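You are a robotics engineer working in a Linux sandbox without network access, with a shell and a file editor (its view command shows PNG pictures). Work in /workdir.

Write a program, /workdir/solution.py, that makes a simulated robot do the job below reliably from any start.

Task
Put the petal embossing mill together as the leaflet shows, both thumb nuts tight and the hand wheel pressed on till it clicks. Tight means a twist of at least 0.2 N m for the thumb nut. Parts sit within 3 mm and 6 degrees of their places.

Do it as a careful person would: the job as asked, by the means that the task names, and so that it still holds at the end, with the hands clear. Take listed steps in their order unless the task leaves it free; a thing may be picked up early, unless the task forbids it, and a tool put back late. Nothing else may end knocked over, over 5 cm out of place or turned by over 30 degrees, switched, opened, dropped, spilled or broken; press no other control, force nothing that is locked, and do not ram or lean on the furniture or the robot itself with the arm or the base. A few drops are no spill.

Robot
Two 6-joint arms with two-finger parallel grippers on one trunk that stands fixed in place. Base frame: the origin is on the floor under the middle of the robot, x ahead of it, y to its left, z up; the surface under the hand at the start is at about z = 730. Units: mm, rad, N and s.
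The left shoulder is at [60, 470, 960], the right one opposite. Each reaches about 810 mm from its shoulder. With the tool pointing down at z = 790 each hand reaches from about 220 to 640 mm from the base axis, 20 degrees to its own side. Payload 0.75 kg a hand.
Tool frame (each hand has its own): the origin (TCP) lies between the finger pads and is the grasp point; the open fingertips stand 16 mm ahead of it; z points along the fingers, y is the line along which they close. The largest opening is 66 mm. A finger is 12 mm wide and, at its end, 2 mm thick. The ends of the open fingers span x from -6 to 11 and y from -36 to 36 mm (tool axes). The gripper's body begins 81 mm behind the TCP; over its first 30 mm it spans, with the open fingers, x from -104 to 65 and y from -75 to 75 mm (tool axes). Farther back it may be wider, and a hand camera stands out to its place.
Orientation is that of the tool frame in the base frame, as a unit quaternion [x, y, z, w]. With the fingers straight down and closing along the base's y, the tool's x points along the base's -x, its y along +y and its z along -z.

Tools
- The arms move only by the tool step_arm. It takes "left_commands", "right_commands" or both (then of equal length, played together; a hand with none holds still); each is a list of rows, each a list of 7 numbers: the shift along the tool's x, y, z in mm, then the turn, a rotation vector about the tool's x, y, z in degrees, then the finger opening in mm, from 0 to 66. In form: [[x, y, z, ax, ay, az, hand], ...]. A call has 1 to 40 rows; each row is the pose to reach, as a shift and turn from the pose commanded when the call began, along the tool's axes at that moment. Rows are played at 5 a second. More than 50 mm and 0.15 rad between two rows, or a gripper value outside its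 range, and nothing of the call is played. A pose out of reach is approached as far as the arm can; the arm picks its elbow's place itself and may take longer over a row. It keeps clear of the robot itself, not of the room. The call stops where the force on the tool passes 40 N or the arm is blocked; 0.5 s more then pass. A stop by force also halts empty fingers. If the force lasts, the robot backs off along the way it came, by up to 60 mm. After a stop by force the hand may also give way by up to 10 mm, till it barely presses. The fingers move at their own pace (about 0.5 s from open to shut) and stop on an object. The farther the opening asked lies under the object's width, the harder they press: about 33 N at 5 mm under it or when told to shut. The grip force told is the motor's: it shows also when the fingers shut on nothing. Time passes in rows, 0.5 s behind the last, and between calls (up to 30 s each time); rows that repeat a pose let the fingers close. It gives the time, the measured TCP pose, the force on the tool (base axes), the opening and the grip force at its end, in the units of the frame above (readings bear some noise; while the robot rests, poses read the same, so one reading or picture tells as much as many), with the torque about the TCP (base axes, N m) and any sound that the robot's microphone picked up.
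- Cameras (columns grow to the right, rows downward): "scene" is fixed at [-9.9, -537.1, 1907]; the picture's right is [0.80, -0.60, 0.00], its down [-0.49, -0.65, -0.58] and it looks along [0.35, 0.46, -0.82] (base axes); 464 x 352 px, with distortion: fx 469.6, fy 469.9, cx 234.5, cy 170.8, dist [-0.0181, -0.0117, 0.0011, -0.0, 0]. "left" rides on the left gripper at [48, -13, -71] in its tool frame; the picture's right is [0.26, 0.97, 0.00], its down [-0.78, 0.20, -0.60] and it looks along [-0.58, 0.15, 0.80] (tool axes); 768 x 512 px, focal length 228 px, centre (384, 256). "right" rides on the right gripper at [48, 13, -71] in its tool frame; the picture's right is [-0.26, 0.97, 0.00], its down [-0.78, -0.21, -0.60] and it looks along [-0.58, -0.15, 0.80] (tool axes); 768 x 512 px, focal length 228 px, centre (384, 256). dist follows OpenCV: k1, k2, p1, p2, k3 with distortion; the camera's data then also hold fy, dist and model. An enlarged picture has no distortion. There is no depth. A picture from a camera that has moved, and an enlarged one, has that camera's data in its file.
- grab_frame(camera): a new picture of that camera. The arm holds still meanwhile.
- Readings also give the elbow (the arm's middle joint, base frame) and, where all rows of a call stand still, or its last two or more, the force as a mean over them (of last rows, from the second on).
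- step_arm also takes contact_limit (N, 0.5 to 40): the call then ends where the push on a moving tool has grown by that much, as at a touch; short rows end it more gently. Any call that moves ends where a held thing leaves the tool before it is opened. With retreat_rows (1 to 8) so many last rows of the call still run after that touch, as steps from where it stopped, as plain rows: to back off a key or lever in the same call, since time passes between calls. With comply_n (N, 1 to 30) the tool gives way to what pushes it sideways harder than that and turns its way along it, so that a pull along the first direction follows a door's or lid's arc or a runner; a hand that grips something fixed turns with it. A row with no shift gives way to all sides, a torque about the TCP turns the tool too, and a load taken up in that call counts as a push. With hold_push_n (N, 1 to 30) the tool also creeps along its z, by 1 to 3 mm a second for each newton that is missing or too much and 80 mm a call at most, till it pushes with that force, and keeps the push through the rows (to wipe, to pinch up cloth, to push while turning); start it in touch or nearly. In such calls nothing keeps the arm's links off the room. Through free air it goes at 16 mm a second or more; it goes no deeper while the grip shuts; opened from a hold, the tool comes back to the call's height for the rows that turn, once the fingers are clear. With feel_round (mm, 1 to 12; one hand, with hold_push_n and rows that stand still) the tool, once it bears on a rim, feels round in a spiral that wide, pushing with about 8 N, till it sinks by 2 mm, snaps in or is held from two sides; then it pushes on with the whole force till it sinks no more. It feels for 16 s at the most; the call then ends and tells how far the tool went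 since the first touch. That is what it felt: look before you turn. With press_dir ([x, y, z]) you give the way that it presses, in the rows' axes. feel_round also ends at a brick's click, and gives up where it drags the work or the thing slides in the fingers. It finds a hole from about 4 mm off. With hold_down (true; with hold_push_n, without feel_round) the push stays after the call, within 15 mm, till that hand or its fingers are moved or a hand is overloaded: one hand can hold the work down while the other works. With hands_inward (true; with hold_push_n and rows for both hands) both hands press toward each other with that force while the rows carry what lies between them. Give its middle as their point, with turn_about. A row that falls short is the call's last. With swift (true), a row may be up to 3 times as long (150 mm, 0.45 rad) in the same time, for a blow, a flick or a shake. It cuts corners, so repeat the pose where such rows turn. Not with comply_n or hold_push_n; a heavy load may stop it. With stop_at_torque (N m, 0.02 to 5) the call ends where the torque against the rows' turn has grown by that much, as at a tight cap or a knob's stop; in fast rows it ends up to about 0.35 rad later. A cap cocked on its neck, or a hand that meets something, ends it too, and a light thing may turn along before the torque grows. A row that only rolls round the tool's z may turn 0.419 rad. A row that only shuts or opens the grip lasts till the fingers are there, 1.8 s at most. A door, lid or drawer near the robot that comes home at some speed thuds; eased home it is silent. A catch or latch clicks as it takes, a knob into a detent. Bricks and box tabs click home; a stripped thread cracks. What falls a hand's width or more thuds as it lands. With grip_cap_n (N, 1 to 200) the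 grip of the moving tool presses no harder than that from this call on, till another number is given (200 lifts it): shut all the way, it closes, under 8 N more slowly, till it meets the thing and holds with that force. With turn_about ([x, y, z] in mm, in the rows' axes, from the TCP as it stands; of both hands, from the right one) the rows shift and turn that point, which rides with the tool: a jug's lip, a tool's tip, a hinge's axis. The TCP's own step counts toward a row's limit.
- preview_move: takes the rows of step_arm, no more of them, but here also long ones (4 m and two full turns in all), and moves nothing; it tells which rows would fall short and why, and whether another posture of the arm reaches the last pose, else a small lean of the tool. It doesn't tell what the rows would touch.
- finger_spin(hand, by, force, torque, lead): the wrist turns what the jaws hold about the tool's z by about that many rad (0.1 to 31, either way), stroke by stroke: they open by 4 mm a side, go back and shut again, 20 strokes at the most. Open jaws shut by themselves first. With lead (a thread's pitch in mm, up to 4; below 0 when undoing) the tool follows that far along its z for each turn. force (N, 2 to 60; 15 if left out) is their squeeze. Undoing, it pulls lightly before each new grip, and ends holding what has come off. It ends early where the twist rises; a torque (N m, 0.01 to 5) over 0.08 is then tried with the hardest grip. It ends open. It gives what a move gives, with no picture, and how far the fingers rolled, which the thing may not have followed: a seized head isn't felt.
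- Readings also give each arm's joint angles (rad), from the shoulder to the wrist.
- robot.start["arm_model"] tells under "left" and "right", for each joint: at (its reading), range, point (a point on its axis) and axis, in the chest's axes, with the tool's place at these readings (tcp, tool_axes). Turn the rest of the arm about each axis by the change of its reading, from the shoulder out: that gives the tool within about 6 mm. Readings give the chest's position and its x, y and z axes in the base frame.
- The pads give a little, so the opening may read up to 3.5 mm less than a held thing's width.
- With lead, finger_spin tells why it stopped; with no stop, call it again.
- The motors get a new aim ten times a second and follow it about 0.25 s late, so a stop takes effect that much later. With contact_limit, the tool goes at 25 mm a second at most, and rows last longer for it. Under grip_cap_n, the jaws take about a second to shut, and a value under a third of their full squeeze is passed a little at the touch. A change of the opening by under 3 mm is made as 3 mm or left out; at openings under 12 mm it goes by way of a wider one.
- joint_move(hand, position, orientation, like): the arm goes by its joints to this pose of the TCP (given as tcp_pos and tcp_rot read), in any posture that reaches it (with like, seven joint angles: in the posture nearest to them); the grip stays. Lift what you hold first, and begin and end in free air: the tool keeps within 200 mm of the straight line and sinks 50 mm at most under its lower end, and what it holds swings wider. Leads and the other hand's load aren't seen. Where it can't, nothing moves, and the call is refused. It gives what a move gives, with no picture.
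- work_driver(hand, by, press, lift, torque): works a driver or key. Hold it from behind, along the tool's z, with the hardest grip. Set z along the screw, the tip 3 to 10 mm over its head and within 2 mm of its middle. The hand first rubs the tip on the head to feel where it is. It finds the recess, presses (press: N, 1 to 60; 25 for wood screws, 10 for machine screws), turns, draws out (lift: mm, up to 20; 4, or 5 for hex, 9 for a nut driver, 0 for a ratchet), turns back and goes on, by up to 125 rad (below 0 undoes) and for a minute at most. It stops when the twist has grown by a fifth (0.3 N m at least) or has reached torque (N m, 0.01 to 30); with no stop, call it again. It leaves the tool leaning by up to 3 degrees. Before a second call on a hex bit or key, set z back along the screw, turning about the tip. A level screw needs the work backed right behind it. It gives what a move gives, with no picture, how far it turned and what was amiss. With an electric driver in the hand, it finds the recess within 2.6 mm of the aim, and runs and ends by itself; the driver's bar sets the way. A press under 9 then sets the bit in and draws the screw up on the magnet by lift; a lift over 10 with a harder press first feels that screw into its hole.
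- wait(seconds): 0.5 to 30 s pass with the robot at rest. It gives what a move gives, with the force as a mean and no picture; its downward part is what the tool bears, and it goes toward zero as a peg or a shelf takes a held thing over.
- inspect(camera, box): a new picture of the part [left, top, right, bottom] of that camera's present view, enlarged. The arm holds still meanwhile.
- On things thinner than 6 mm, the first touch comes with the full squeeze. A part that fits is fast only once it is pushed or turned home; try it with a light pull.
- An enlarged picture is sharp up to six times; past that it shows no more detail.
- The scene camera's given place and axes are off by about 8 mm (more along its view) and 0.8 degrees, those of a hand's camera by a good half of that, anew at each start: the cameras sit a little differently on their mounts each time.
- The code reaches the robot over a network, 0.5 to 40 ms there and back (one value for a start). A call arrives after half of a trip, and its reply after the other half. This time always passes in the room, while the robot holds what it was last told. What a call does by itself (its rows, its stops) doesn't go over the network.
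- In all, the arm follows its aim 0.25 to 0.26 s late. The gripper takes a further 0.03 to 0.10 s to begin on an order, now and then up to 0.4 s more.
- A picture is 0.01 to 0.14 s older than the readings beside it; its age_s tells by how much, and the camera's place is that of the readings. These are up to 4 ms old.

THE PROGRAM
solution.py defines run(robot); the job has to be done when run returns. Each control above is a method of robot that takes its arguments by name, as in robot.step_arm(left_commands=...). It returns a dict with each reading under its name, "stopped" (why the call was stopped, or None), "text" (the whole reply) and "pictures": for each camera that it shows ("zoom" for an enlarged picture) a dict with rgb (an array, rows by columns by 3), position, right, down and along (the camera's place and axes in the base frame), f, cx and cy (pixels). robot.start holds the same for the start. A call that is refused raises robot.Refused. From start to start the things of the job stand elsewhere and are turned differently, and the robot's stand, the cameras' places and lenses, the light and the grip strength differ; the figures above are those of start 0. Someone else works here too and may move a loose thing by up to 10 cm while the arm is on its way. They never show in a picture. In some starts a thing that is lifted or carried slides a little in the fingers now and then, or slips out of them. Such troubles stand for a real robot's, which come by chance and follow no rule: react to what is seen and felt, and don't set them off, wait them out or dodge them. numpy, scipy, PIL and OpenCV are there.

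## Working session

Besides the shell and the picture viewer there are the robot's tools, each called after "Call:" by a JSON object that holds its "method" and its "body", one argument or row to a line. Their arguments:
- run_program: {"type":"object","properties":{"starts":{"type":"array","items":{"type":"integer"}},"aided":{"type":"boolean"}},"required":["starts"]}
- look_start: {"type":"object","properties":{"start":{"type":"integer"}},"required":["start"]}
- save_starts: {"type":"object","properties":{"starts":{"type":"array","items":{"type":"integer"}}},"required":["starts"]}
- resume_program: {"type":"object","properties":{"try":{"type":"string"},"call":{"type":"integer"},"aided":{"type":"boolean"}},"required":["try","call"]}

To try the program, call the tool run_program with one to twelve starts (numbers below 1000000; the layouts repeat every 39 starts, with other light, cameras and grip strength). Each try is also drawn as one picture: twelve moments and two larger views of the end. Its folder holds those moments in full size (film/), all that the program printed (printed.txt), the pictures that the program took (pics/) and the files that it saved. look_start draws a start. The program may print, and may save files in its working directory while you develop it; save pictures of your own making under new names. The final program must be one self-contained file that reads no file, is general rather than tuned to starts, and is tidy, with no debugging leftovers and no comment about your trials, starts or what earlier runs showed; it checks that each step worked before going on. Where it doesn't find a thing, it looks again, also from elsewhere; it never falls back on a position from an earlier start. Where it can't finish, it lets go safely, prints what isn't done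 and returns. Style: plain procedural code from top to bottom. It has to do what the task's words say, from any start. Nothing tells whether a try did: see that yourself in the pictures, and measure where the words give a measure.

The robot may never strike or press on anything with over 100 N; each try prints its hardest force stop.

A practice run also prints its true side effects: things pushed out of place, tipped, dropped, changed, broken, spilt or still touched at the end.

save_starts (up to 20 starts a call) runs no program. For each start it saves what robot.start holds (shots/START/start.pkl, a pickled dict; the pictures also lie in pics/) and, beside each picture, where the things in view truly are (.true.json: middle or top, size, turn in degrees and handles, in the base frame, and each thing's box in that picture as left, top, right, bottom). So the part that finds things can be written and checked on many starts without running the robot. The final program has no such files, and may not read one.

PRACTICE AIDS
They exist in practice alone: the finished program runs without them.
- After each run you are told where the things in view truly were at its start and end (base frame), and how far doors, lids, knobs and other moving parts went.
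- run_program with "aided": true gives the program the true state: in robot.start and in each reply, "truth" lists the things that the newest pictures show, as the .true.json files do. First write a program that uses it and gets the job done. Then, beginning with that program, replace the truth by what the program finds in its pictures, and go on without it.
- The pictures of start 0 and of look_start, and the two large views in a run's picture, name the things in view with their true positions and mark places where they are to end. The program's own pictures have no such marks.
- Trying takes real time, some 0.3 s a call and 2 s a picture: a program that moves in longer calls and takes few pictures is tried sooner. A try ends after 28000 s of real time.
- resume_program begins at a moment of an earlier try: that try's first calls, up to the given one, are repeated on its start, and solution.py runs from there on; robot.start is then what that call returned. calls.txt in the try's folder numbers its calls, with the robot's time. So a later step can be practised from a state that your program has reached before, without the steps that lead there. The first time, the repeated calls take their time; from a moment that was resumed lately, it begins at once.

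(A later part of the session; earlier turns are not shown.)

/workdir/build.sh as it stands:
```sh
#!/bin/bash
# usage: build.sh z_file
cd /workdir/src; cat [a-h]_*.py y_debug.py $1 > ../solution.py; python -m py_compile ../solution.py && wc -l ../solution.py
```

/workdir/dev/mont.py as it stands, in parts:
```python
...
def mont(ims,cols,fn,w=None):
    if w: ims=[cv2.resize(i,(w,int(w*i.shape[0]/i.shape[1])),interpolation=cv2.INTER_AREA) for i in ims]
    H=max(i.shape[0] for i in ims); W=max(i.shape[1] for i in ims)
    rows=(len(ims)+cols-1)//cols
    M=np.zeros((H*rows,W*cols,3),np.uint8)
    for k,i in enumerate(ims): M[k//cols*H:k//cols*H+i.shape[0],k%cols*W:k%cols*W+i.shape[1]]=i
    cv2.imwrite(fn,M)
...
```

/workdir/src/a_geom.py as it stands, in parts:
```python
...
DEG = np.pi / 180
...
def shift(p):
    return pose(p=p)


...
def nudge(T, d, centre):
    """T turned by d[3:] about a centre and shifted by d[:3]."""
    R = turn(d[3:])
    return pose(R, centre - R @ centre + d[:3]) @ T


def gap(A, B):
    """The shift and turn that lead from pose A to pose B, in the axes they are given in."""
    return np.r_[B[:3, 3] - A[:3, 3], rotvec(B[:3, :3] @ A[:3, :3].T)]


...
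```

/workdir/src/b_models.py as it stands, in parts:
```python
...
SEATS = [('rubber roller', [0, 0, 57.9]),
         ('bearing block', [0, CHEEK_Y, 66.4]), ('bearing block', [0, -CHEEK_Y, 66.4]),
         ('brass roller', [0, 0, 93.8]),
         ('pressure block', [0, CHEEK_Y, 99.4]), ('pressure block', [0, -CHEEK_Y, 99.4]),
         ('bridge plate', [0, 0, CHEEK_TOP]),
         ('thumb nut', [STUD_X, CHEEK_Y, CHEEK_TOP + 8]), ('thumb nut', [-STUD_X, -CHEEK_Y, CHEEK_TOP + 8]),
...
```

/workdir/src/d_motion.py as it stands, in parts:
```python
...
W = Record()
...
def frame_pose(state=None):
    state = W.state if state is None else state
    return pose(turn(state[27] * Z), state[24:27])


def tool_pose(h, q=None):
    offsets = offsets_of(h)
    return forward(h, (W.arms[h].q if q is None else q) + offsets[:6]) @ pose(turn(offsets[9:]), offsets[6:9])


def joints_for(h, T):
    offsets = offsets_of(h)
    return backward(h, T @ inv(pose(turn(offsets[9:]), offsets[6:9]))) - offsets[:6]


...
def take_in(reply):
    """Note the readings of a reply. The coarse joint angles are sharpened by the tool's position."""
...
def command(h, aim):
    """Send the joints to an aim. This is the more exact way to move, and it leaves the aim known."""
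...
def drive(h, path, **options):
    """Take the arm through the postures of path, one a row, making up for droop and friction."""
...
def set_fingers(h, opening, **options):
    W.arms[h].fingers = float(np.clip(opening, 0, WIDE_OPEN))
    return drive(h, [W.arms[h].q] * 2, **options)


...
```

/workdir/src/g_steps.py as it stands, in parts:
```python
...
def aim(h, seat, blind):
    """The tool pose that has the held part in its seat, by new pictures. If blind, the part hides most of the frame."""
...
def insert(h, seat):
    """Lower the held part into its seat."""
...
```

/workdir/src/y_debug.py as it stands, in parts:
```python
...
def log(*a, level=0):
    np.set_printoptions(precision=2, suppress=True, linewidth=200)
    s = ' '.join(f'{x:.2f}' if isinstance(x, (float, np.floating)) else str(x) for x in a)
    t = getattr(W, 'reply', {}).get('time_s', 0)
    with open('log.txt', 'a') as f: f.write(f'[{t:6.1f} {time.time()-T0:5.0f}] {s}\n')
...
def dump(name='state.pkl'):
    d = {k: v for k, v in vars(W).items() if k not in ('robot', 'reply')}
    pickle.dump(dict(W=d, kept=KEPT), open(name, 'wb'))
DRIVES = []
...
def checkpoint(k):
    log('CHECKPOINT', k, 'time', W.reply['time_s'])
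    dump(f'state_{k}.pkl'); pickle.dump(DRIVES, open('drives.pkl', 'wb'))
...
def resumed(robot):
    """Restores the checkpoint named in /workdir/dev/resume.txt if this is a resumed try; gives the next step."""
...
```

```bash
cd /workdir && grep "show" runs/015_start7/log.txt | cut -c1-100; cat dev/mont.py | head -30; ls runs/015_start7/pics | tail -50 | tr '\n' ' '
```

```text
[ 436.4    74]   show 0 v0 again 0.66 0.66
[ 438.1    77]   show 1 v1 again 0.69 0.69
[ 444.1    85]   show 2 v2 grip 0.64
[ 448.2    94]   show 3 v4 frame 0.73
[ 448.2    94]   show 4 v3 grip 0.75
[ 448.2    94]   show 5 v3 aim
[ 450.0    98]   show 6 v6 frame 0.74
[ 450.0    98]   show 7 v5 grip 0.70
[ 450.0    98]   show 8 v5 aim
[ 451.8   104]   show 9 v8 frame 0.75
[ 451.8   104]   show 10 v7 nut 0.74 above
[ 458.1   120]   show 11 v10 frame 0.74
[ 458.1   121]   show 12 v9 nut 0.76 pressed
[ 461.1   132]   show 13 v12 frame 0.78
[ 461.1   132]   show 14 v11 nut 0.76 turn 45
[ 463.1   140]   show 15 v14 frame 0.69
[ 463.1   140]   show 16 v13 nut 0.78 turn 90
[ 465.1   148]   show 17 v16 frame 0.74
[ 465.1   148]   show 18 v15 nut 0.61 turn 135
[ 467.1   158]   show 19 v18 frame 0.81
[ 467.1   158]   show 20 v17 nut 0.74 turn 180
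[ 496.5   211]   show 21 v20 frame 0.81
[ 496.5   211]   show 22 v19 nut 0.78 spin 1
[ 545.2   297]   show 23 v22 frame 0.81
[ 545.2   298]   show 24 v21 nut 0.77 spin 2
import cv2,numpy as np
def mont(ims,cols,fn,w=None):
    if w: ims=[cv2.resize(i,(w,int(w*i.shape[0]/i.shape[1])),interpolation=cv2.INTER_AREA) for i in ims]
    H=max(i.shape[0] for i in ims); W=max(i.shape[1] for i in ims)
    rows=(len(ims)+cols-1)//cols
    M=np.zeros((H*rows,W*cols,3),np.uint8)
    for k,i in enumerate(ims): M[k//cols*H:k//cols*H+i.shape[0],k%cols*W:k%cols*W+i.shape[1]]=i
    cv2.imwrite(fn,M)
def bgr(p,tag=None,g=0.75):
    im=(255*(p['rgb'][:,:,::-1]/255.)**g).astype(np.uint8).copy()
    if tag: cv2.putText(im,tag,(5,20),0,0.6,(0,255,255),1,cv2.LINE_AA)
    return im
def plots(panels,fn,cols=3,w=440,h=300):
    ims=[]
    for title,curves in panels:
        im=np.full((h,w,3),255,np.uint8)
        xs=np.concatenate([np.asarray(c[0],float) for c in curves]); ys=np.concatenate([np.asarray(c[1],float) for c in curves])
        x0,x1,y0,y1=xs.min(),xs.max()+1e-9,ys.min(),ys.max()+1e-9
        f=lambda x,y:(int(45+(x-x0)/(x1-x0)*(w-55)),int(h-22-(y-y0)/(y1-y0)*(h-45)))
        for k in range(5):
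            x=x0+(x1-x0)*k/4; y=y0+(y1-y0)*k/4
            cv2.line(im,f(x,y0),f(x,y1),(225,225,225)); cv2.line(im,f(x0,y),f(x1,y),(225,225,225))
            cv2.putText(im,f'{x:.3g}',(f(x,y0)[0]-18,h-6),0,0.38,(0,0,0),1,cv2.LINE_AA); cv2.putText(im,f'{y:.3g}',(1,f(x0,y)[1]+4),0,0.38,(0,0,0),1,cv2.LINE_AA)
        for c,col in zip(curves,[(200,0,0),(0,0,220),(0,150,0),(0,140,220),(150,0,150),(100,100,100)]*3):
            P=[f(x,y) for x,y in zip(c[0],c[1])]
            if len(c)<3: cv2.polylines(im,[np.array(P)],False,col,1,cv2.LINE_AA)
            for p in P: cv2.circle(im,p,2,col,-1)
        cv2.putText(im,title,(50,15),0,0.5,(0,0,0),1,cv2.LINE_AA); ims.append(im)
    mont(ims,cols,fn)
405_left.json 405_left.png 408_left.json 408_left.png 409_zoom.json 409_zoom.png 410_left.json 410_left.png 419_left.json 419_left.png 420_zoom.json 420_zoom.png 421_left.json 421_left.png 424_left.json 424_left.png 425_zoom.json 425_zoom.png 426_left.json 426_left.png 428_left.json 428_left.png 429_zoom.json 429_zoom.png 430_left.json 430_left.png 432_left.json 432_left.png 433_zoom.json 433_zoom.png 434_left.json 434_left.png 436_left.json 436_left.png 437_zoom.json 437_zoom.png 438_left.json 438_left.png 443_left.json 443_left.png 444_zoom.json 444_zoom.png 445_left.json 445_left.png 448_left.json 448_left.png 449_zoom.json 449_zoom.png 450_left.json 450_left.png 
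```

```bash
cd /workdir && python - <<'E'
import sys; sys.path.insert(0,'dev')
from mont import *
mont([cv2.imread(f'runs/015_start7/show_{i:03d}.jpg') for i in (1,2,9,10,12,16,22,24)],2,'pics/m.png',w=700)
E
```

```text
(no output)
```

View /workdir/pics/m.png

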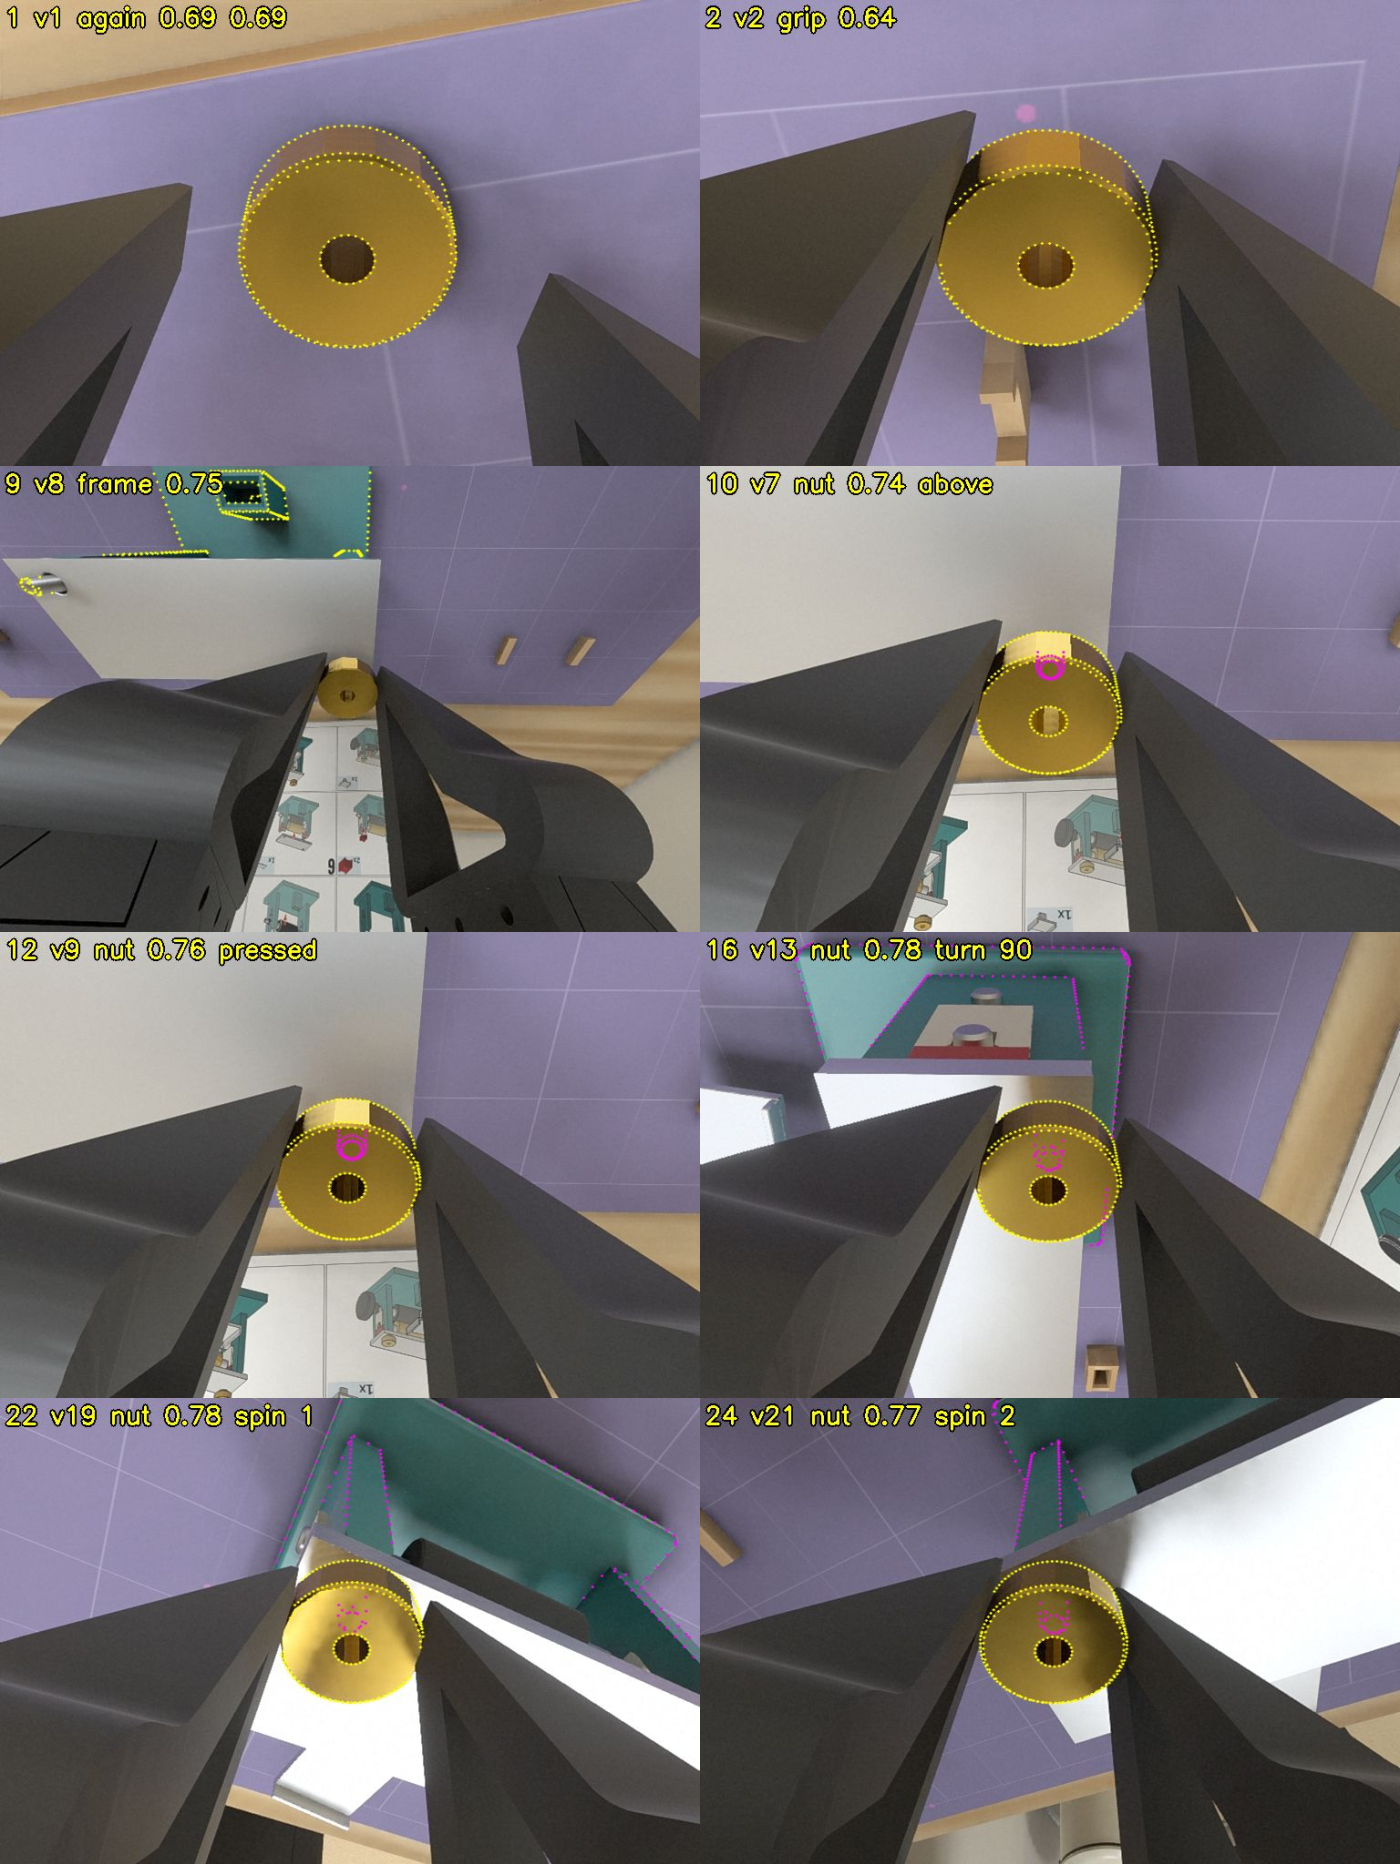

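```bash
cd /workdir && ls runs/015_start7/pics | grep png | tr '\n' ' '; python - <<'E'
import sys,glob; sys.path.insert(0,'dev')
from mont import *
fs=sorted(glob.glob('runs/015_start7/pics/*zoom.png'))
print(fs)
ims=[cv2.imread(f) for f in fs]
print([i.shape for i in ims])
mont([(255*(ims[i]/255.)**0.7).astype(np.uint8) for i in (0,1,2,-1)],2,'pics/m.png')
E
```

```text
388_zoom.png 390_zoom.png 398_zoom.png 400_zoom.png 401_left.png 404_zoom.png 405_left.png 408_left.png 409_zoom.png 410_left.png 419_left.png 420_zoom.png 421_left.png 424_left.png 425_zoom.png 426_left.png 428_left.png 429_zoom.png 430_left.png 432_left.png 433_zoom.png 434_left.png 436_left.png 437_zoom.png 438_left.png 443_left.png 444_zoom.png 445_left.png 448_left.png 449_zoom.png 450_left.png ['runs/015_start7/pics/388_zoom.png', 'runs/015_start7/pics/390_zoom.png', 'runs/015_start7/pics/398_zoom.png', 'runs/015_start7/pics/400_zoom.png', 'runs/015_start7/pics/404_zoom.png', 'runs/015_start7/pics/409_zoom.png', 'runs/015_start7/pics/420_zoom.png', 'runs/015_start7/pics/425_zoom.png', 'runs/015_start7/pics/429_zoom.png', 'runs/015_start7/pics/433_zoom.png', 'runs/015_start7/pics/437_zoom.png', 'runs/015_start7/pics/444_zoom.png', 'runs/015_start7/pics/449_zoom.png']
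[(512, 768, 3), (512, 768, 3), (512, 768, 3), (512, 768, 3), (512, 768, 3), (512, 768, 3), (512, 768, 3), (512, 768, 3), (512, 768, 3), (512, 768, 3), (512, 768, 3), (512, 768, 3), (512, 768, 3)]
```

View /workdir/pics/m.png

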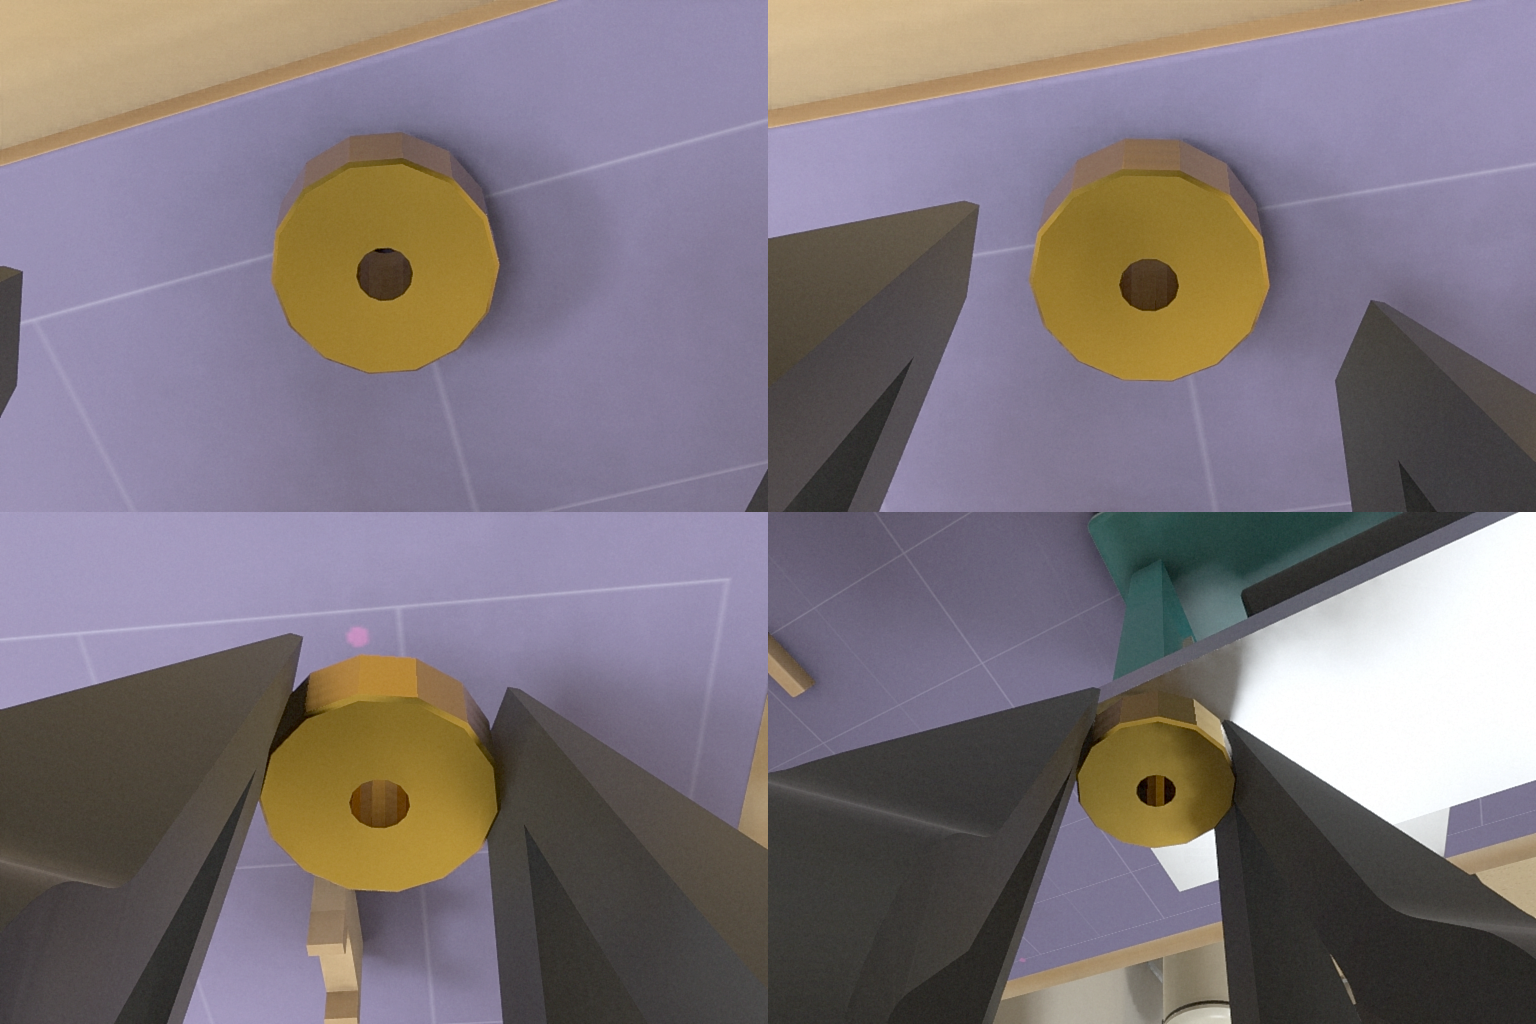

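```bash
cd /workdir && cat > dev/cp.py <<'E'
import sys,re
for run in sys.argv[1:]:
    calls=[l.split() for l in open(f'/workdir/runs/{run}/calls.txt') if l[0].isdigit()]
    for m in re.finditer(r'CHECKPOINT (\d+) time ([\d.]+)', open(f'/workdir/runs/{run}/log.txt').read()):
        print(run,'checkpoint',m[1],'call',[c[0] for c in calls if c[3]=='wait' and abs(float(c[1])-float(m[2]))<0.06])
    r=open('/workdir/dev/resume.txt').read().split()
    open('/workdir/dev/resume.txt','w').write(' '.join([run]+[x for x in r if x!=run]))
E
python dev/cp.py 015_start7
cat > src/z_exp8.py <<'E'


def truth(h):
    r = W.robot.grab_frame(camera=h)
    log('truth', [(t['name'][:5], t['centre'], t.get('yaw'), t.get('tilt'), {k: v for k, v in t.items() if k not in ('name', 'centre', 'yaw', 'tilt', 'size', 'box', 'foot_top_z')}) for t in r.get('truth', []) if t['name'] in ('thumb nut', 'mill frame') and t['centre'][2] > 780])


def brief():
    return ' | '.join(l for l in W.reply['text'].split('\n') if not l.startswith(('left_', 'right_', 'chest', 'time', 'left j', 'right j')))


def run(robot):
    try:
        first = resumed(robot)
        h = 'left'; arm = W.arms[h]
        name, place = SEATS[7]
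        centre = (frame_pose() @ shift(place))[:3, 3]
        arm.held = None
        T0 = tool_pose(h)
        T0[:2, 3] = centre[:2]
        def about(T, a): return nudge(T, np.r_[0, 0, 0, a * DEG * Z], centre)
        def swing(T, a0, a1, **o):
            q = joints_for(h, np.array([about(T, a) for a in np.linspace(a0, a1, int(abs(a1 - a0) / 7) + 2)[1:]]))
            try:
                drive(h, q, **o)
            except Trouble as t:
                log('TROUBLE', t)
            log('swing', a0, a1, 'q', arm.q, 'miss', gap(tool_pose(h), about(T, a1))[:3], gap(tool_pose(h), about(T, a1))[3:] / DEG, arm.force, arm.torque, arm.opening, brief())
        swing(tool_pose(h), 0, -90)
        truth(h)
        for k in range(16):
            set_fingers(h, 36)
            swing(T0, -90, 90)
            set_fingers(h, 0)
            log('closed', arm.opening, arm.force, arm.torque)
            swing(T0, 90, -90, stop_at_torque=0.3)
            truth(h)
            if k % 4 == 3: take_in(robot.wait(seconds=0.5)); checkpoint(30 + k)
            if np.linalg.norm(gap(tool_pose(h), about(T0, -90))[3:]) > 0.2: break
            T0 = shift(-0.3 * Z) @ T0
        take_in(robot.wait(seconds=0.5)); checkpoint(50)
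    except Trouble as t:
        log('TROUBLE', t)
    finally:
        dump(); pickle.dump(DRIVES, open('drives.pkl', 'wb'))
E
./build.sh z_exp8.py
```

```text
015_start7 checkpoint 20 call ['373']
015_start7 checkpoint 21 call ['384']
015_start7 checkpoint 22 call ['401']
015_start7 checkpoint 23 call ['410']
1773 ../solution.py
```

Call:
{"method": "resume_program", "body": {
  "try": "015_start7",
  "call": 384,
  "aided": true
}}

```text
start 7: the program ran to its end; ended at 652 s after 68 calls; force stops 0; side effects: mill nut0 is still touched; picture: runs/016_start7/film.png
truly, at the start (base frame, mm): rubber roller middle [340.0, 310.0, 763.0], turned 124.0 degrees; brass vein roller middle [340.0, -260.0, 763.0], turned -173.0 degrees; bearing block middle [441.0, 380.0, 755.0], turned -82.0 degrees; pressure block middle [392.0, 235.0, 747.0], turned -61.0 degrees; bearing block middle [444.0, -100.0, 755.0], turned 45.0 degrees; pressure block middle [564.0, -294.0, 747.0], turned -130.0 degrees; bridge plate middle [520.0, 300.0, 753.0], turned -90.0 degrees; feed table middle [336.0, 34.0, 761.0], turned -9.0 degrees; thumb nut middle [280.0, 379.0, 746.0], turned 40.0 degrees; thumb nut middle [578.0, -197.0, 746.0], turned 38.0 degrees; hand wheel middle [500.0, -306.0, 773.0], turned 90.0 degrees; mill frame middle [446.0, 30.0, 806.0], turned -90.0 degrees; purple craft board middle [430.0, 30.0, 751.0], turned -90.0 degrees; embossing mill leaflet middle [742.0, -21.0, 863.0], turned -86.0 degrees
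truly, at the end (base frame, mm): rubber roller middle [460.0, 22.0, 797.0], turned 0.0 degrees; brass vein roller middle [461.0, 32.0, 833.0], turned 0.0 degrees; bearing block middle [461.0, 93.0, 822.0], turned -90.0 degrees; bearing block middle [461.0, -31.0, 822.0], turned -90.0 degrees; bridge plate middle [462.0, 30.0, 859.0], turned -90.0 degrees; feed table middle [336.0, 34.0, 761.0], turned -9.0 degrees; thumb nut middle [480.0, 93.0, 870.0], turned 16.0 degrees; thumb nut middle [578.0, -197.0, 746.0], turned 38.0 degrees; hand wheel middle [500.0, -306.0, 773.0], turned 90.0 degrees; mill frame middle [446.0, 31.0, 806.0], turned -90.0 degrees; purple craft board middle [430.0, 30.0, 751.0], turned -90.0 degrees; embossing mill leaflet middle [742.0, -21.0, 863.0], turned -86.0 degrees; teal painting shirt middle [522.0, -729.0, 762.0], its own corners (two of the hem, then the upper outer ends) [[601.0, -725.0, 731.0], [529.0, -733.0, 731.0], [473.0, -631.0, 731.0], [577.0, -806.0, 731.0]], the middle of its top edge [438.0, -707.0, 735.0], 20% lying open
```

```bash
cd /workdir && cat runs/016_start7/log.txt | cut -c1-260 | grep -v "show\|frame seen"
```

```text
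[ 461.9    57] resumed 015_start7 21
[ 465.0    66] swing 0 -90 q [ 0.73  0.87  0.78 -0.02  1.51 -1.05] miss [-0.78  0.4   0.22] [ 0.02  0.28 -0.36] [-14.2  12.5   0. ] [-0.05  0.14  0.06] 24.10 
[ 465.0    67] truth [('thumb', [479.0, 92.0, 876.0], -40.0, 0, {}), ('mill ', [446.0, 30.0, 806.0], -90.0, 0, {})]
[ 471.7    75] swing -90 90 q [ 0.75  0.86  0.79 -0.05  1.49  2.1 ] miss [-1.3   0.06  1.43] [-0.1   0.12 -0.05] [-19.3  18.1  -1.8] [-0.27 -0.12  0.02] 36.00 
[ 472.8    77] closed 24.10 [-15.3  13.7   0.7] [-0.26 -0.11 -0.04]
[ 479.8    94] swing 90 -90 q [ 0.74  0.88  0.76 -0.02  1.52 -1.05] miss [-0.49  1.01  2.01] [-0.05  0.2  -0.07] [-7.4  7.9 -0.2] [-0.05  0.05  0.04] 24.00 
[ 479.8    96] truth [('thumb', [479.0, 92.0, 876.0], 142.0, 0, {}), ('mill ', [446.0, 30.0, 806.0], -90.0, 0, {})]
[ 486.7   103] swing -90 90 q [ 0.75  0.86  0.79 -0.05  1.49  2.11] miss [-0.22  0.33  1.31] [-0.19  0.   -0.08] [-21.3  19.2  -2.6] [-0.28 -0.17 -0.01] 36.00 
[ 487.8   105] closed 24.00 [-21.4  21.3  -0.6] [-0.25 -0.22 -0.01]
[ 494.3   123] swing 90 -90 q [ 0.74  0.88  0.76 -0.02  1.52 -1.05] miss [-0.61  0.99  1.55] [-0.01  0.25 -0.2 ] [-16.4  15.2   0.2] [-0.11 -0.01  0.06] 24.00 
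[ 494.3   123] truth [('thumb', [479.0, 92.0, 875.0], -37.0, 0, {}), ('mill ', [446.0, 30.0, 806.0], -90.0, 0, {})]
[ 502.0   133] swing -90 90 q [ 0.75  0.86  0.8  -0.05  1.48  2.1 ] miss [-0.64  0.73  1.45] [-0.06  0.14  0.04] [-19.9  18.9  -2.9] [-0.26 -0.13 -0.01] 36.00 
[ 503.1   135] closed 24.00 [-7.   6.9  2.2] [-0.1   0.03  0.02]
[ 509.2   152] swing 90 -90 q [ 0.74  0.88  0.77 -0.01  1.52 -1.04] miss [-0.48  0.5   1.69] [ 0.04  0.07 -0.41] [-11.8  10.5   0. ] [0.11 0.29 0.09] 24.00 
[ 509.2   153] truth [('thumb', [479.0, 92.0, 875.0], 144.0, 0, {}), ('mill ', [446.0, 30.0, 806.0], -90.0, 0, {})]
[ 516.1   160] swing -90 90 q [ 0.75  0.86  0.79 -0.05  1.48  2.11] miss [-1.04  0.75  1.45] [-0.13  0.23 -0.05] [ 1.2 -0.8  2.8] [ 0.12  0.29 -0.01] 36.00 
[ 517.2   162] closed 24.10 [-6.6  4.8  2.7] [-0.17 -0.11 -0.04]
[ 524.6   181] swing 90 -90 q [ 0.74  0.88  0.76 -0.02  1.52 -1.05] miss [-0.93  0.36  1.85] [-0.3   0.27 -0.17] [-21.6  21.6  -0.1] [-0.37 -0.22  0.06] 24.10 
[ 524.6   182] truth [('thumb', [480.0, 92.0, 874.0], -35.0, 0, {}), ('mill ', [446.0, 30.0, 806.0], -90.0, 0, {})]
[ 525.6   185] CHECKPOINT 33 time 525.60
[ 533.1   193] swing -90 90 q [ 0.75  0.86  0.79 -0.05  1.48  2.1 ] miss [-1.77  0.59  0.93] [-0.04  0.33  0.01] [-8.2  8.1  0.6] [-0.18 -0.08 -0.01] 36.00 
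[ 534.2   195] closed 24.10 [-13.8  14.1   0. ] [-0.31 -0.18 -0.05]
[ 540.8   214] swing 90 -90 q [ 0.74  0.88  0.76 -0.02  1.52 -1.05] miss [-1.35  0.97  1.24] [-0.05  0.21 -0.25] [-7.6  8.3 -0.8] [-0.02  0.03  0.09] 24.10 
[ 540.8   215] truth [('thumb', [480.0, 92.0, 874.0], 145.0, 0, {}), ('mill ', [447.0, 30.0, 806.0], -90.0, 0, {})]
[ 548.1   224] swing -90 90 q [ 0.75  0.86  0.8  -0.05  1.48  2.1 ] miss [-1.05  0.04  0.96] [-0.11  0.1   0.2 ] [-20.1  20.   -2.9] [-0.22 -0.15 -0.04] 36.00 
[ 549.2   226] closed 24.10 [-15.6  14.6   0.1] [-0.31 -0.28  0.02]
[ 556.1   245] swing 90 -90 q [ 0.74  0.88  0.76 -0.02  1.51 -1.05] miss [-1.26  1.03  1.93] [ 0.06  0.25 -0.26] [-16.9  15.2  -0.5] [-0.33 -0.1   0.08] 24.10 
[ 556.1   246] truth [('thumb', [480.0, 92.0, 873.0], -36.0, 0, {}), ('mill ', [447.0, 30.0, 806.0], -90.0, 0, {})]
[ 563.9   256] swing -90 90 q [ 0.75  0.86  0.8  -0.05  1.48  2.1 ] miss [-0.81  0.25  1.25] [-0.1  0.1 -0. ] [-19.8  18.7  -2.6] [-0.29 -0.18 -0.01] 36.00 
[ 565.0   259] closed 24.10 [-1.5  1.4  3. ] [-0.08  0.05  0.01]
[ 572.0   278] swing 90 -90 q [ 0.74  0.88  0.77 -0.02  1.51 -1.05] miss [-1.05  0.25  1.66] [-0.09  0.33 -0.24] [-17.3  16.5   0.5] [-0.11 -0.02  0.03] 24.00 
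[ 572.0   280] truth [('thumb', [480.0, 92.0, 873.0], 144.0, 0, {}), ('mill ', [447.0, 31.0, 806.0], -90.0, 0, {})]
[ 580.0   290] swing -90 90 q [ 0.75  0.86  0.8  -0.05  1.48  2.11] miss [-1.2   0.54  1.1 ] [-0.05  0.32 -0.07] [-10.7  10.1  -1.5] [-0.18 -0.18 -0.04] 36.00 
[ 581.1   293] closed 24.10 [-14.4  14.1   0. ] [-0.28 -0.12 -0.04]
[ 587.6   313] swing 90 -90 q [ 0.74  0.88  0.77 -0.02  1.51 -1.05] miss [-0.51  0.04  1.4 ] [-0.11  0.29 -0.11] [-21.   19.   -0.5] [-0.34 -0.06  0.05] 24.00 
[ 587.6   314] truth [('thumb', [479.0, 93.0, 872.0], -36.0, 0, {}), ('mill ', [446.0, 31.0, 806.0], -90.0, 0, {})]
[ 588.6   317] CHECKPOINT 37 time 588.60
[ 596.3   327] swing -90 90 q [ 0.75  0.86  0.8  -0.05  1.48  2.1 ] miss [-0.36  0.38  0.56] [-0.17  0.18  0.2 ] [-20.9  18.7  -3. ] [-0.27 -0.18 -0.02] 36.00 
[ 597.4   330] closed 24.10 [-14.9  15.6  -0.2] [-0.27 -0.16 -0.01]
[ 604.3   351] swing 90 -90 q [ 0.74  0.88  0.76 -0.01  1.52 -1.05] miss [-0.88 -0.04  1.09] [-0.04 -0.05 -0.37] [-21.8  20.    0.3] [-0.23 -0.13  0.03] 24.10 
[ 604.3   353] truth [('thumb', [479.0, 93.0, 872.0], 144.0, 0, {}), ('mill ', [446.0, 31.0, 806.0], -90.0, 0, {})]
[ 611.2   360] swing -90 90 q [ 0.75  0.86  0.8  -0.05  1.48  2.1 ] miss [-0.69  0.49  0.51] [0.07 0.12 0.21] [-15.6  15.   -2.5] [-0.27 -0.18 -0.06] 36.00 
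[ 612.3   363] closed 24.10 [-19.6  18.2   0.1] [-0.27 -0.2   0.01]
[ 619.6   388] swing 90 -90 q [ 0.74  0.88  0.77 -0.02  1.52 -1.05] miss [-0.87 -0.28  1.28] [-0.32  0.23 -0.22] [-22.4  21.    0. ] [-0.32 -0.29  0.02] 24.10 
[ 619.6   389] truth [('thumb', [479.0, 93.0, 871.0], -36.0, 0, {}), ('mill ', [446.0, 31.0, 806.0], -90.0, 0, {})]
[ 627.1   399] swing -90 90 q [ 0.75  0.86  0.8  -0.05  1.47  2.1 ] miss [-0.74  0.54  0.56] [-0.06  0.31  0.19] [-7.8  8.9  0.7] [0.01 0.1  0.  ] 36.00 
[ 628.2   402] closed 24.10 [-2.3  2.1  5.1] [-0.08  0.12  0.  ]
[ 634.7   424] swing 90 -90 q [ 0.73  0.88  0.77 -0.01  1.51 -1.05] miss [-0.99 -0.28  1.36] [-0.01  0.01 -0.39] [-21.4  20.2   0.9] [-0.31 -0.12  0.04] 24.10 
[ 634.7   425] truth [('thumb', [480.0, 93.0, 871.0], 144.0, 0, {}), ('mill ', [446.0, 31.0, 806.0], -90.0, 0, {})]
[ 641.6   433] swing -90 90 q [ 0.75  0.86  0.8  -0.05  1.48  2.1 ] miss [-0.85 -0.08  1.14] [-0.19  0.16  0.14] [-16.6  15.4  -2.5] [-0.24 -0.14 -0.01] 36.00 
[ 642.7   436] closed 24.10 [-13.4  13.2   0.3] [-0.27 -0.12  0.01]
[ 649.4   457] stopped time_s: 649.4
left_tcp_pos: [480.2, 93.3, 881.5]
left_tcp_rot: [0.442, 0.897, 0.006, -0.002]
left_ft_force: [8.3, -7.7, 3.3]
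left_wrist_torque: [0.32, 0.15, -0.09]
left_opening: 24.1
left_finger_force: 33.9
left_joint angles: [0.735, 0.866, 0.0, 0.799, -0.01, 1.485, -0.182]
left_elbow: [258.0, 291.2, 1109.0]
right_tcp_pos: [338.8, -445.7, 1012.4]
right_tcp_rot: [0.009, 0.994, 0.002, 0.11]
right_ft_force: [0.7, 0.3, 0.3]
right_wrist_torque: [0.0, 0.02, 0.0]
right_opening: 25.7
right_finger_force: 0.1
right_joint angles: [0.101, -0.389, 0.0, 2.136, -0.021, 1.176, 0.126]
right_elbow: [2.0, -476.2, 1259.8]
left joints allow a turn about the tool's z of: [2.793, -3.142]
chest position: [0.2, 0.2, 960.0]
chest axes: [[1.0, 0.0, 0.0001], [0.0, 1.0, 0.0], [-0.0001, 0.0, 1.0]]
stopped in row 20 (left hand): the torque grew by the amount asked; the commanded pose is now the measured one
[ 650.1   460] TROUBLE the left arm was stopped: stopped in row 20 (left hand): the torque grew by the amount asked; the commanded pose is now the measured one
[ 650.1   460] swing 90 -90 q [ 0.73  0.87  0.8  -0.01  1.49 -0.18] miss [-1.17  0.17  1.67] [ -0.07  -0.13 -50.22] [ 4.9 -4.7 -0.2] [0.21 0.31 0.06] 24.10 
[ 650.1   461] truth [('thumb', [480.0, 93.0, 870.0], 16.0, 0, {}), ('mill ', [446.0, 31.0, 806.0], -90.0, 0, {})]
[ 651.1   463] CHECKPOINT 41 time 651.10
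[ 652.1   466] CHECKPOINT 50 time 652.10
```

```bash
cd /workdir && python dev/cp.py 016_start7
cat > src/z_exp9.py <<'E'


def truth(h):
    r = W.robot.grab_frame(camera=h)
    log('truth', [(t['name'][:5], t['centre'], t.get('yaw'), t.get('tilt')) for t in r.get('truth', []) if t['name'] in ('thumb nut', 'mill frame', 'bridge plate') and t['centre'][2] > 780])


def brief():
    return ' | '.join(l for l in W.reply['text'].split('\n') if not l.startswith(('left_', 'right_', 'chest', 'time', 'left j', 'right j')))


def run(robot):
    try:
        first = resumed(robot)
        h = 'left'; arm = W.arms[h]
        aim0 = arm.aim.copy()
        for k in list(range(0, 16, 2)) + list(range(16, 80, 6)):
            command(h, aim0 - k * DEG * np.eye(6)[5])
            b = brief()
            take_in(robot.wait(seconds=0.5))
            log(k, 'roll lag', (arm.q - arm.aim)[5] / DEG, 'q6', (arm.q - aim0)[5] / DEG, 'torque', arm.torque, 'open', arm.opening, b, brief())
            if k % 4 == 0: truth(h)
    except Trouble as t:
        log('TROUBLE', t)
    finally:
        dump(); pickle.dump(DRIVES, open('drives.pkl', 'wb'))
E
./build.sh z_exp9.py
```

```text
016_start7 checkpoint 33 call ['408']
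016_start7 checkpoint 37 call ['429']
016_start7 checkpoint 41 call ['451']
016_start7 checkpoint 50 call ['452']
1754 ../solution.py
```

Call:
{"method": "resume_program", "body": {
  "try": "016_start7",
  "call": 452,
  "aided": true
}}

```text
start 7: the program ran to its end; ended at 688 s after 49 calls; force stops 0; side effects: mill nut0 is still touched; picture: runs/017_start7/film.png
truly, at the start (base frame, mm): rubber roller middle [340.0, 310.0, 763.0], turned 124.0 degrees; brass vein roller middle [340.0, -260.0, 763.0], turned -173.0 degrees; bearing block middle [441.0, 380.0, 755.0], turned -82.0 degrees; pressure block middle [392.0, 235.0, 747.0], turned -61.0 degrees; bearing block middle [444.0, -100.0, 755.0], turned 45.0 degrees; pressure block middle [564.0, -294.0, 747.0], turned -130.0 degrees; bridge plate middle [520.0, 300.0, 753.0], turned -90.0 degrees; feed table middle [336.0, 34.0, 761.0], turned -9.0 degrees; thumb nut middle [280.0, 379.0, 746.0], turned 40.0 degrees; thumb nut middle [578.0, -197.0, 746.0], turned 38.0 degrees; hand wheel middle [500.0, -306.0, 773.0], turned 90.0 degrees; mill frame middle [446.0, 30.0, 806.0], turned -90.0 degrees; purple craft board middle [430.0, 30.0, 751.0], turned -90.0 degrees; embossing mill leaflet middle [742.0, -21.0, 863.0], turned -86.0 degrees
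truly, at the end (base frame, mm): rubber roller middle [460.0, 21.0, 797.0], turned 0.0 degrees; brass vein roller middle [461.0, 31.0, 833.0], turned 0.0 degrees; bearing block middle [462.0, 93.0, 822.0], turned -90.0 degrees; bearing block middle [461.0, -31.0, 822.0], turned -90.0 degrees; bridge plate middle [462.0, 29.0, 859.0], turned -90.0 degrees; feed table middle [336.0, 34.0, 761.0], turned -9.0 degrees; thumb nut middle [480.0, 92.0, 870.0], turned 3.0 degrees; thumb nut middle [578.0, -197.0, 746.0], turned 38.0 degrees; hand wheel middle [500.0, -307.0, 773.0], turned 90.0 degrees; mill frame middle [447.0, 31.0, 806.0], turned -90.0 degrees; purple craft board middle [430.0, 30.0, 751.0], turned -90.0 degrees; embossing mill leaflet middle [742.0, -21.0, 863.0], turned -86.0 degrees; teal painting shirt middle [522.0, -729.0, 762.0], its own corners (two of the hem, then the upper outer ends) [[601.0, -725.0, 731.0], [529.0, -733.0, 731.0], [473.0, -631.0, 731.0], [577.0, -806.0, 731.0]], the middle of its top edge [438.0, -707.0, 735.0], 20% lying open
```

```bash
cd /workdir && cat runs/017_start7/log.txt | cut -c1-220 | grep -v "show\|frame seen"
```

```text
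[ 654.6   443] resumed 016_start7 50
[ 656.3   447] 0 roll lag 0.21 q6 0.21 torque [0.15 0.09 0.11] open 24.10  
[ 656.3   449] truth [('bridg', [462.0, 30.0, 859.0], -90.0, 0), ('thumb', [480.0, 93.0, 870.0], 16.0, 0), ('mill ', [446.0, 31.0, 806.0], -90.0, 0)]
[ 658.1   454] 2 roll lag 1.58 q6 -0.42 torque [0.18 0.28 0.39] open 24.10  
[ 659.8   459] 4 roll lag 1.58 q6 -2.42 torque [0.24 0.26 0.38] open 24.30  
[ 659.8   460] truth [('bridg', [462.0, 30.0, 859.0], -90.0, 0), ('thumb', [480.0, 93.0, 870.0], 15.0, 0), ('mill ', [447.0, 31.0, 806.0], -90.0, 0)]
[ 661.6   465] 6 roll lag 1.57 q6 -4.43 torque [0.17 0.13 0.41] open 24.50  
[ 663.4   470] 8 roll lag 1.68 q6 -6.32 torque [0.19 0.23 0.42] open 24.70  
[ 663.4   471] truth [('bridg', [462.0, 30.0, 859.0], -90.0, 0), ('thumb', [480.0, 93.0, 870.0], 14.0, 0), ('mill ', [447.0, 31.0, 806.0], -90.0, 0)]
[ 665.1   475] 10 roll lag 1.67 q6 -8.33 torque [0.14 0.16 0.41] open 24.80  
[ 666.9   480] 12 roll lag 1.78 q6 -10.22 torque [-0.04  0.01  0.45] open 24.80  
[ 666.9   481] truth [('bridg', [462.0, 30.0, 859.0], -90.0, 0), ('thumb', [480.0, 93.0, 870.0], 13.0, 0), ('mill ', [447.0, 31.0, 806.0], -90.0, 0)]
[ 668.6   485] 14 roll lag 1.61 q6 -12.39 torque [-0.16 -0.2   0.4 ] open 25.00  
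[ 670.4   489] 16 roll lag 1.37 q6 -14.63 torque [ 0.24 -0.18  0.38] open 25.20  
[ 670.4   490] truth [('bridg', [462.0, 30.0, 859.0], -90.0, 0), ('thumb', [480.0, 93.0, 870.0], 11.0, 0), ('mill ', [447.0, 31.0, 806.0], -90.0, 0)]
[ 672.2   495] 22 roll lag 1.18 q6 -20.82 torque [-0.13 -0.25  0.3 ] open 25.50  
[ 674.0   500] 28 roll lag -0.09 q6 -28.09 torque [-0.12 -0.3  -0.03] open 24.70  
[ 674.0   501] truth [('bridg', [462.0, 30.0, 859.0], -90.0, 0), ('thumb', [480.0, 93.0, 870.0], 11.0, 0), ('mill ', [447.0, 31.0, 806.0], -90.0, 0)]
[ 675.8   506] 34 roll lag 0.52 q6 -33.48 torque [-0.02  0.04  0.16] open 24.00  
[ 677.6   511] 40 roll lag 1.02 q6 -38.98 torque [-0.13 -0.27  0.18] open 23.50  
[ 677.6   512] truth [('bridg', [462.0, 30.0, 859.0], -90.0, 0), ('thumb', [480.0, 93.0, 870.0], 11.0, 0), ('mill ', [447.0, 31.0, 806.0], -90.0, 0)]
[ 679.4   517] 46 roll lag 0.89 q6 -45.11 torque [ 0.11 -0.34  0.24] open 23.50  
[ 681.2   522] 52 roll lag 1.10 q6 -50.90 torque [0.44 0.35 0.34] open 23.10  
[ 681.2   523] truth [('bridg', [462.0, 30.0, 859.0], -90.0, 0), ('thumb', [480.0, 92.0, 870.0], 10.0, 0), ('mill ', [447.0, 31.0, 806.0], -90.0, 0)]
[ 683.0   529] 58 roll lag 2.52 q6 -55.48 torque [-0.08 -0.23  0.6 ] open 23.10  
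[ 684.8   534] 64 roll lag -0.42 q6 -64.42 torque [ 0.01  0.07 -0.2 ] open 20.20  
[ 684.8   535] truth [('bridg', [462.0, 30.0, 859.0], -90.0, 0), ('thumb', [480.0, 92.0, 870.0], 2.0, 0), ('mill ', [447.0, 31.0, 806.0], -90.0, 0)]
[ 686.7   540] 70 roll lag -0.38 q6 -70.38 torque [ 0.3   0.12 -0.12] open 18.50  
[ 688.5   545] 76 roll lag -0.11 q6 -76.11 torque [ 0.11  0.27 -0.01] open 17.50  
[ 688.5   546] truth [('bridg', [462.0, 29.0, 859.0], -90.0, 0), ('thumb', [480.0, 92.0, 870.0], 3.0, 0), ('mill ', [447.0, 31.0, 806.0], -90.0, 0)]
```

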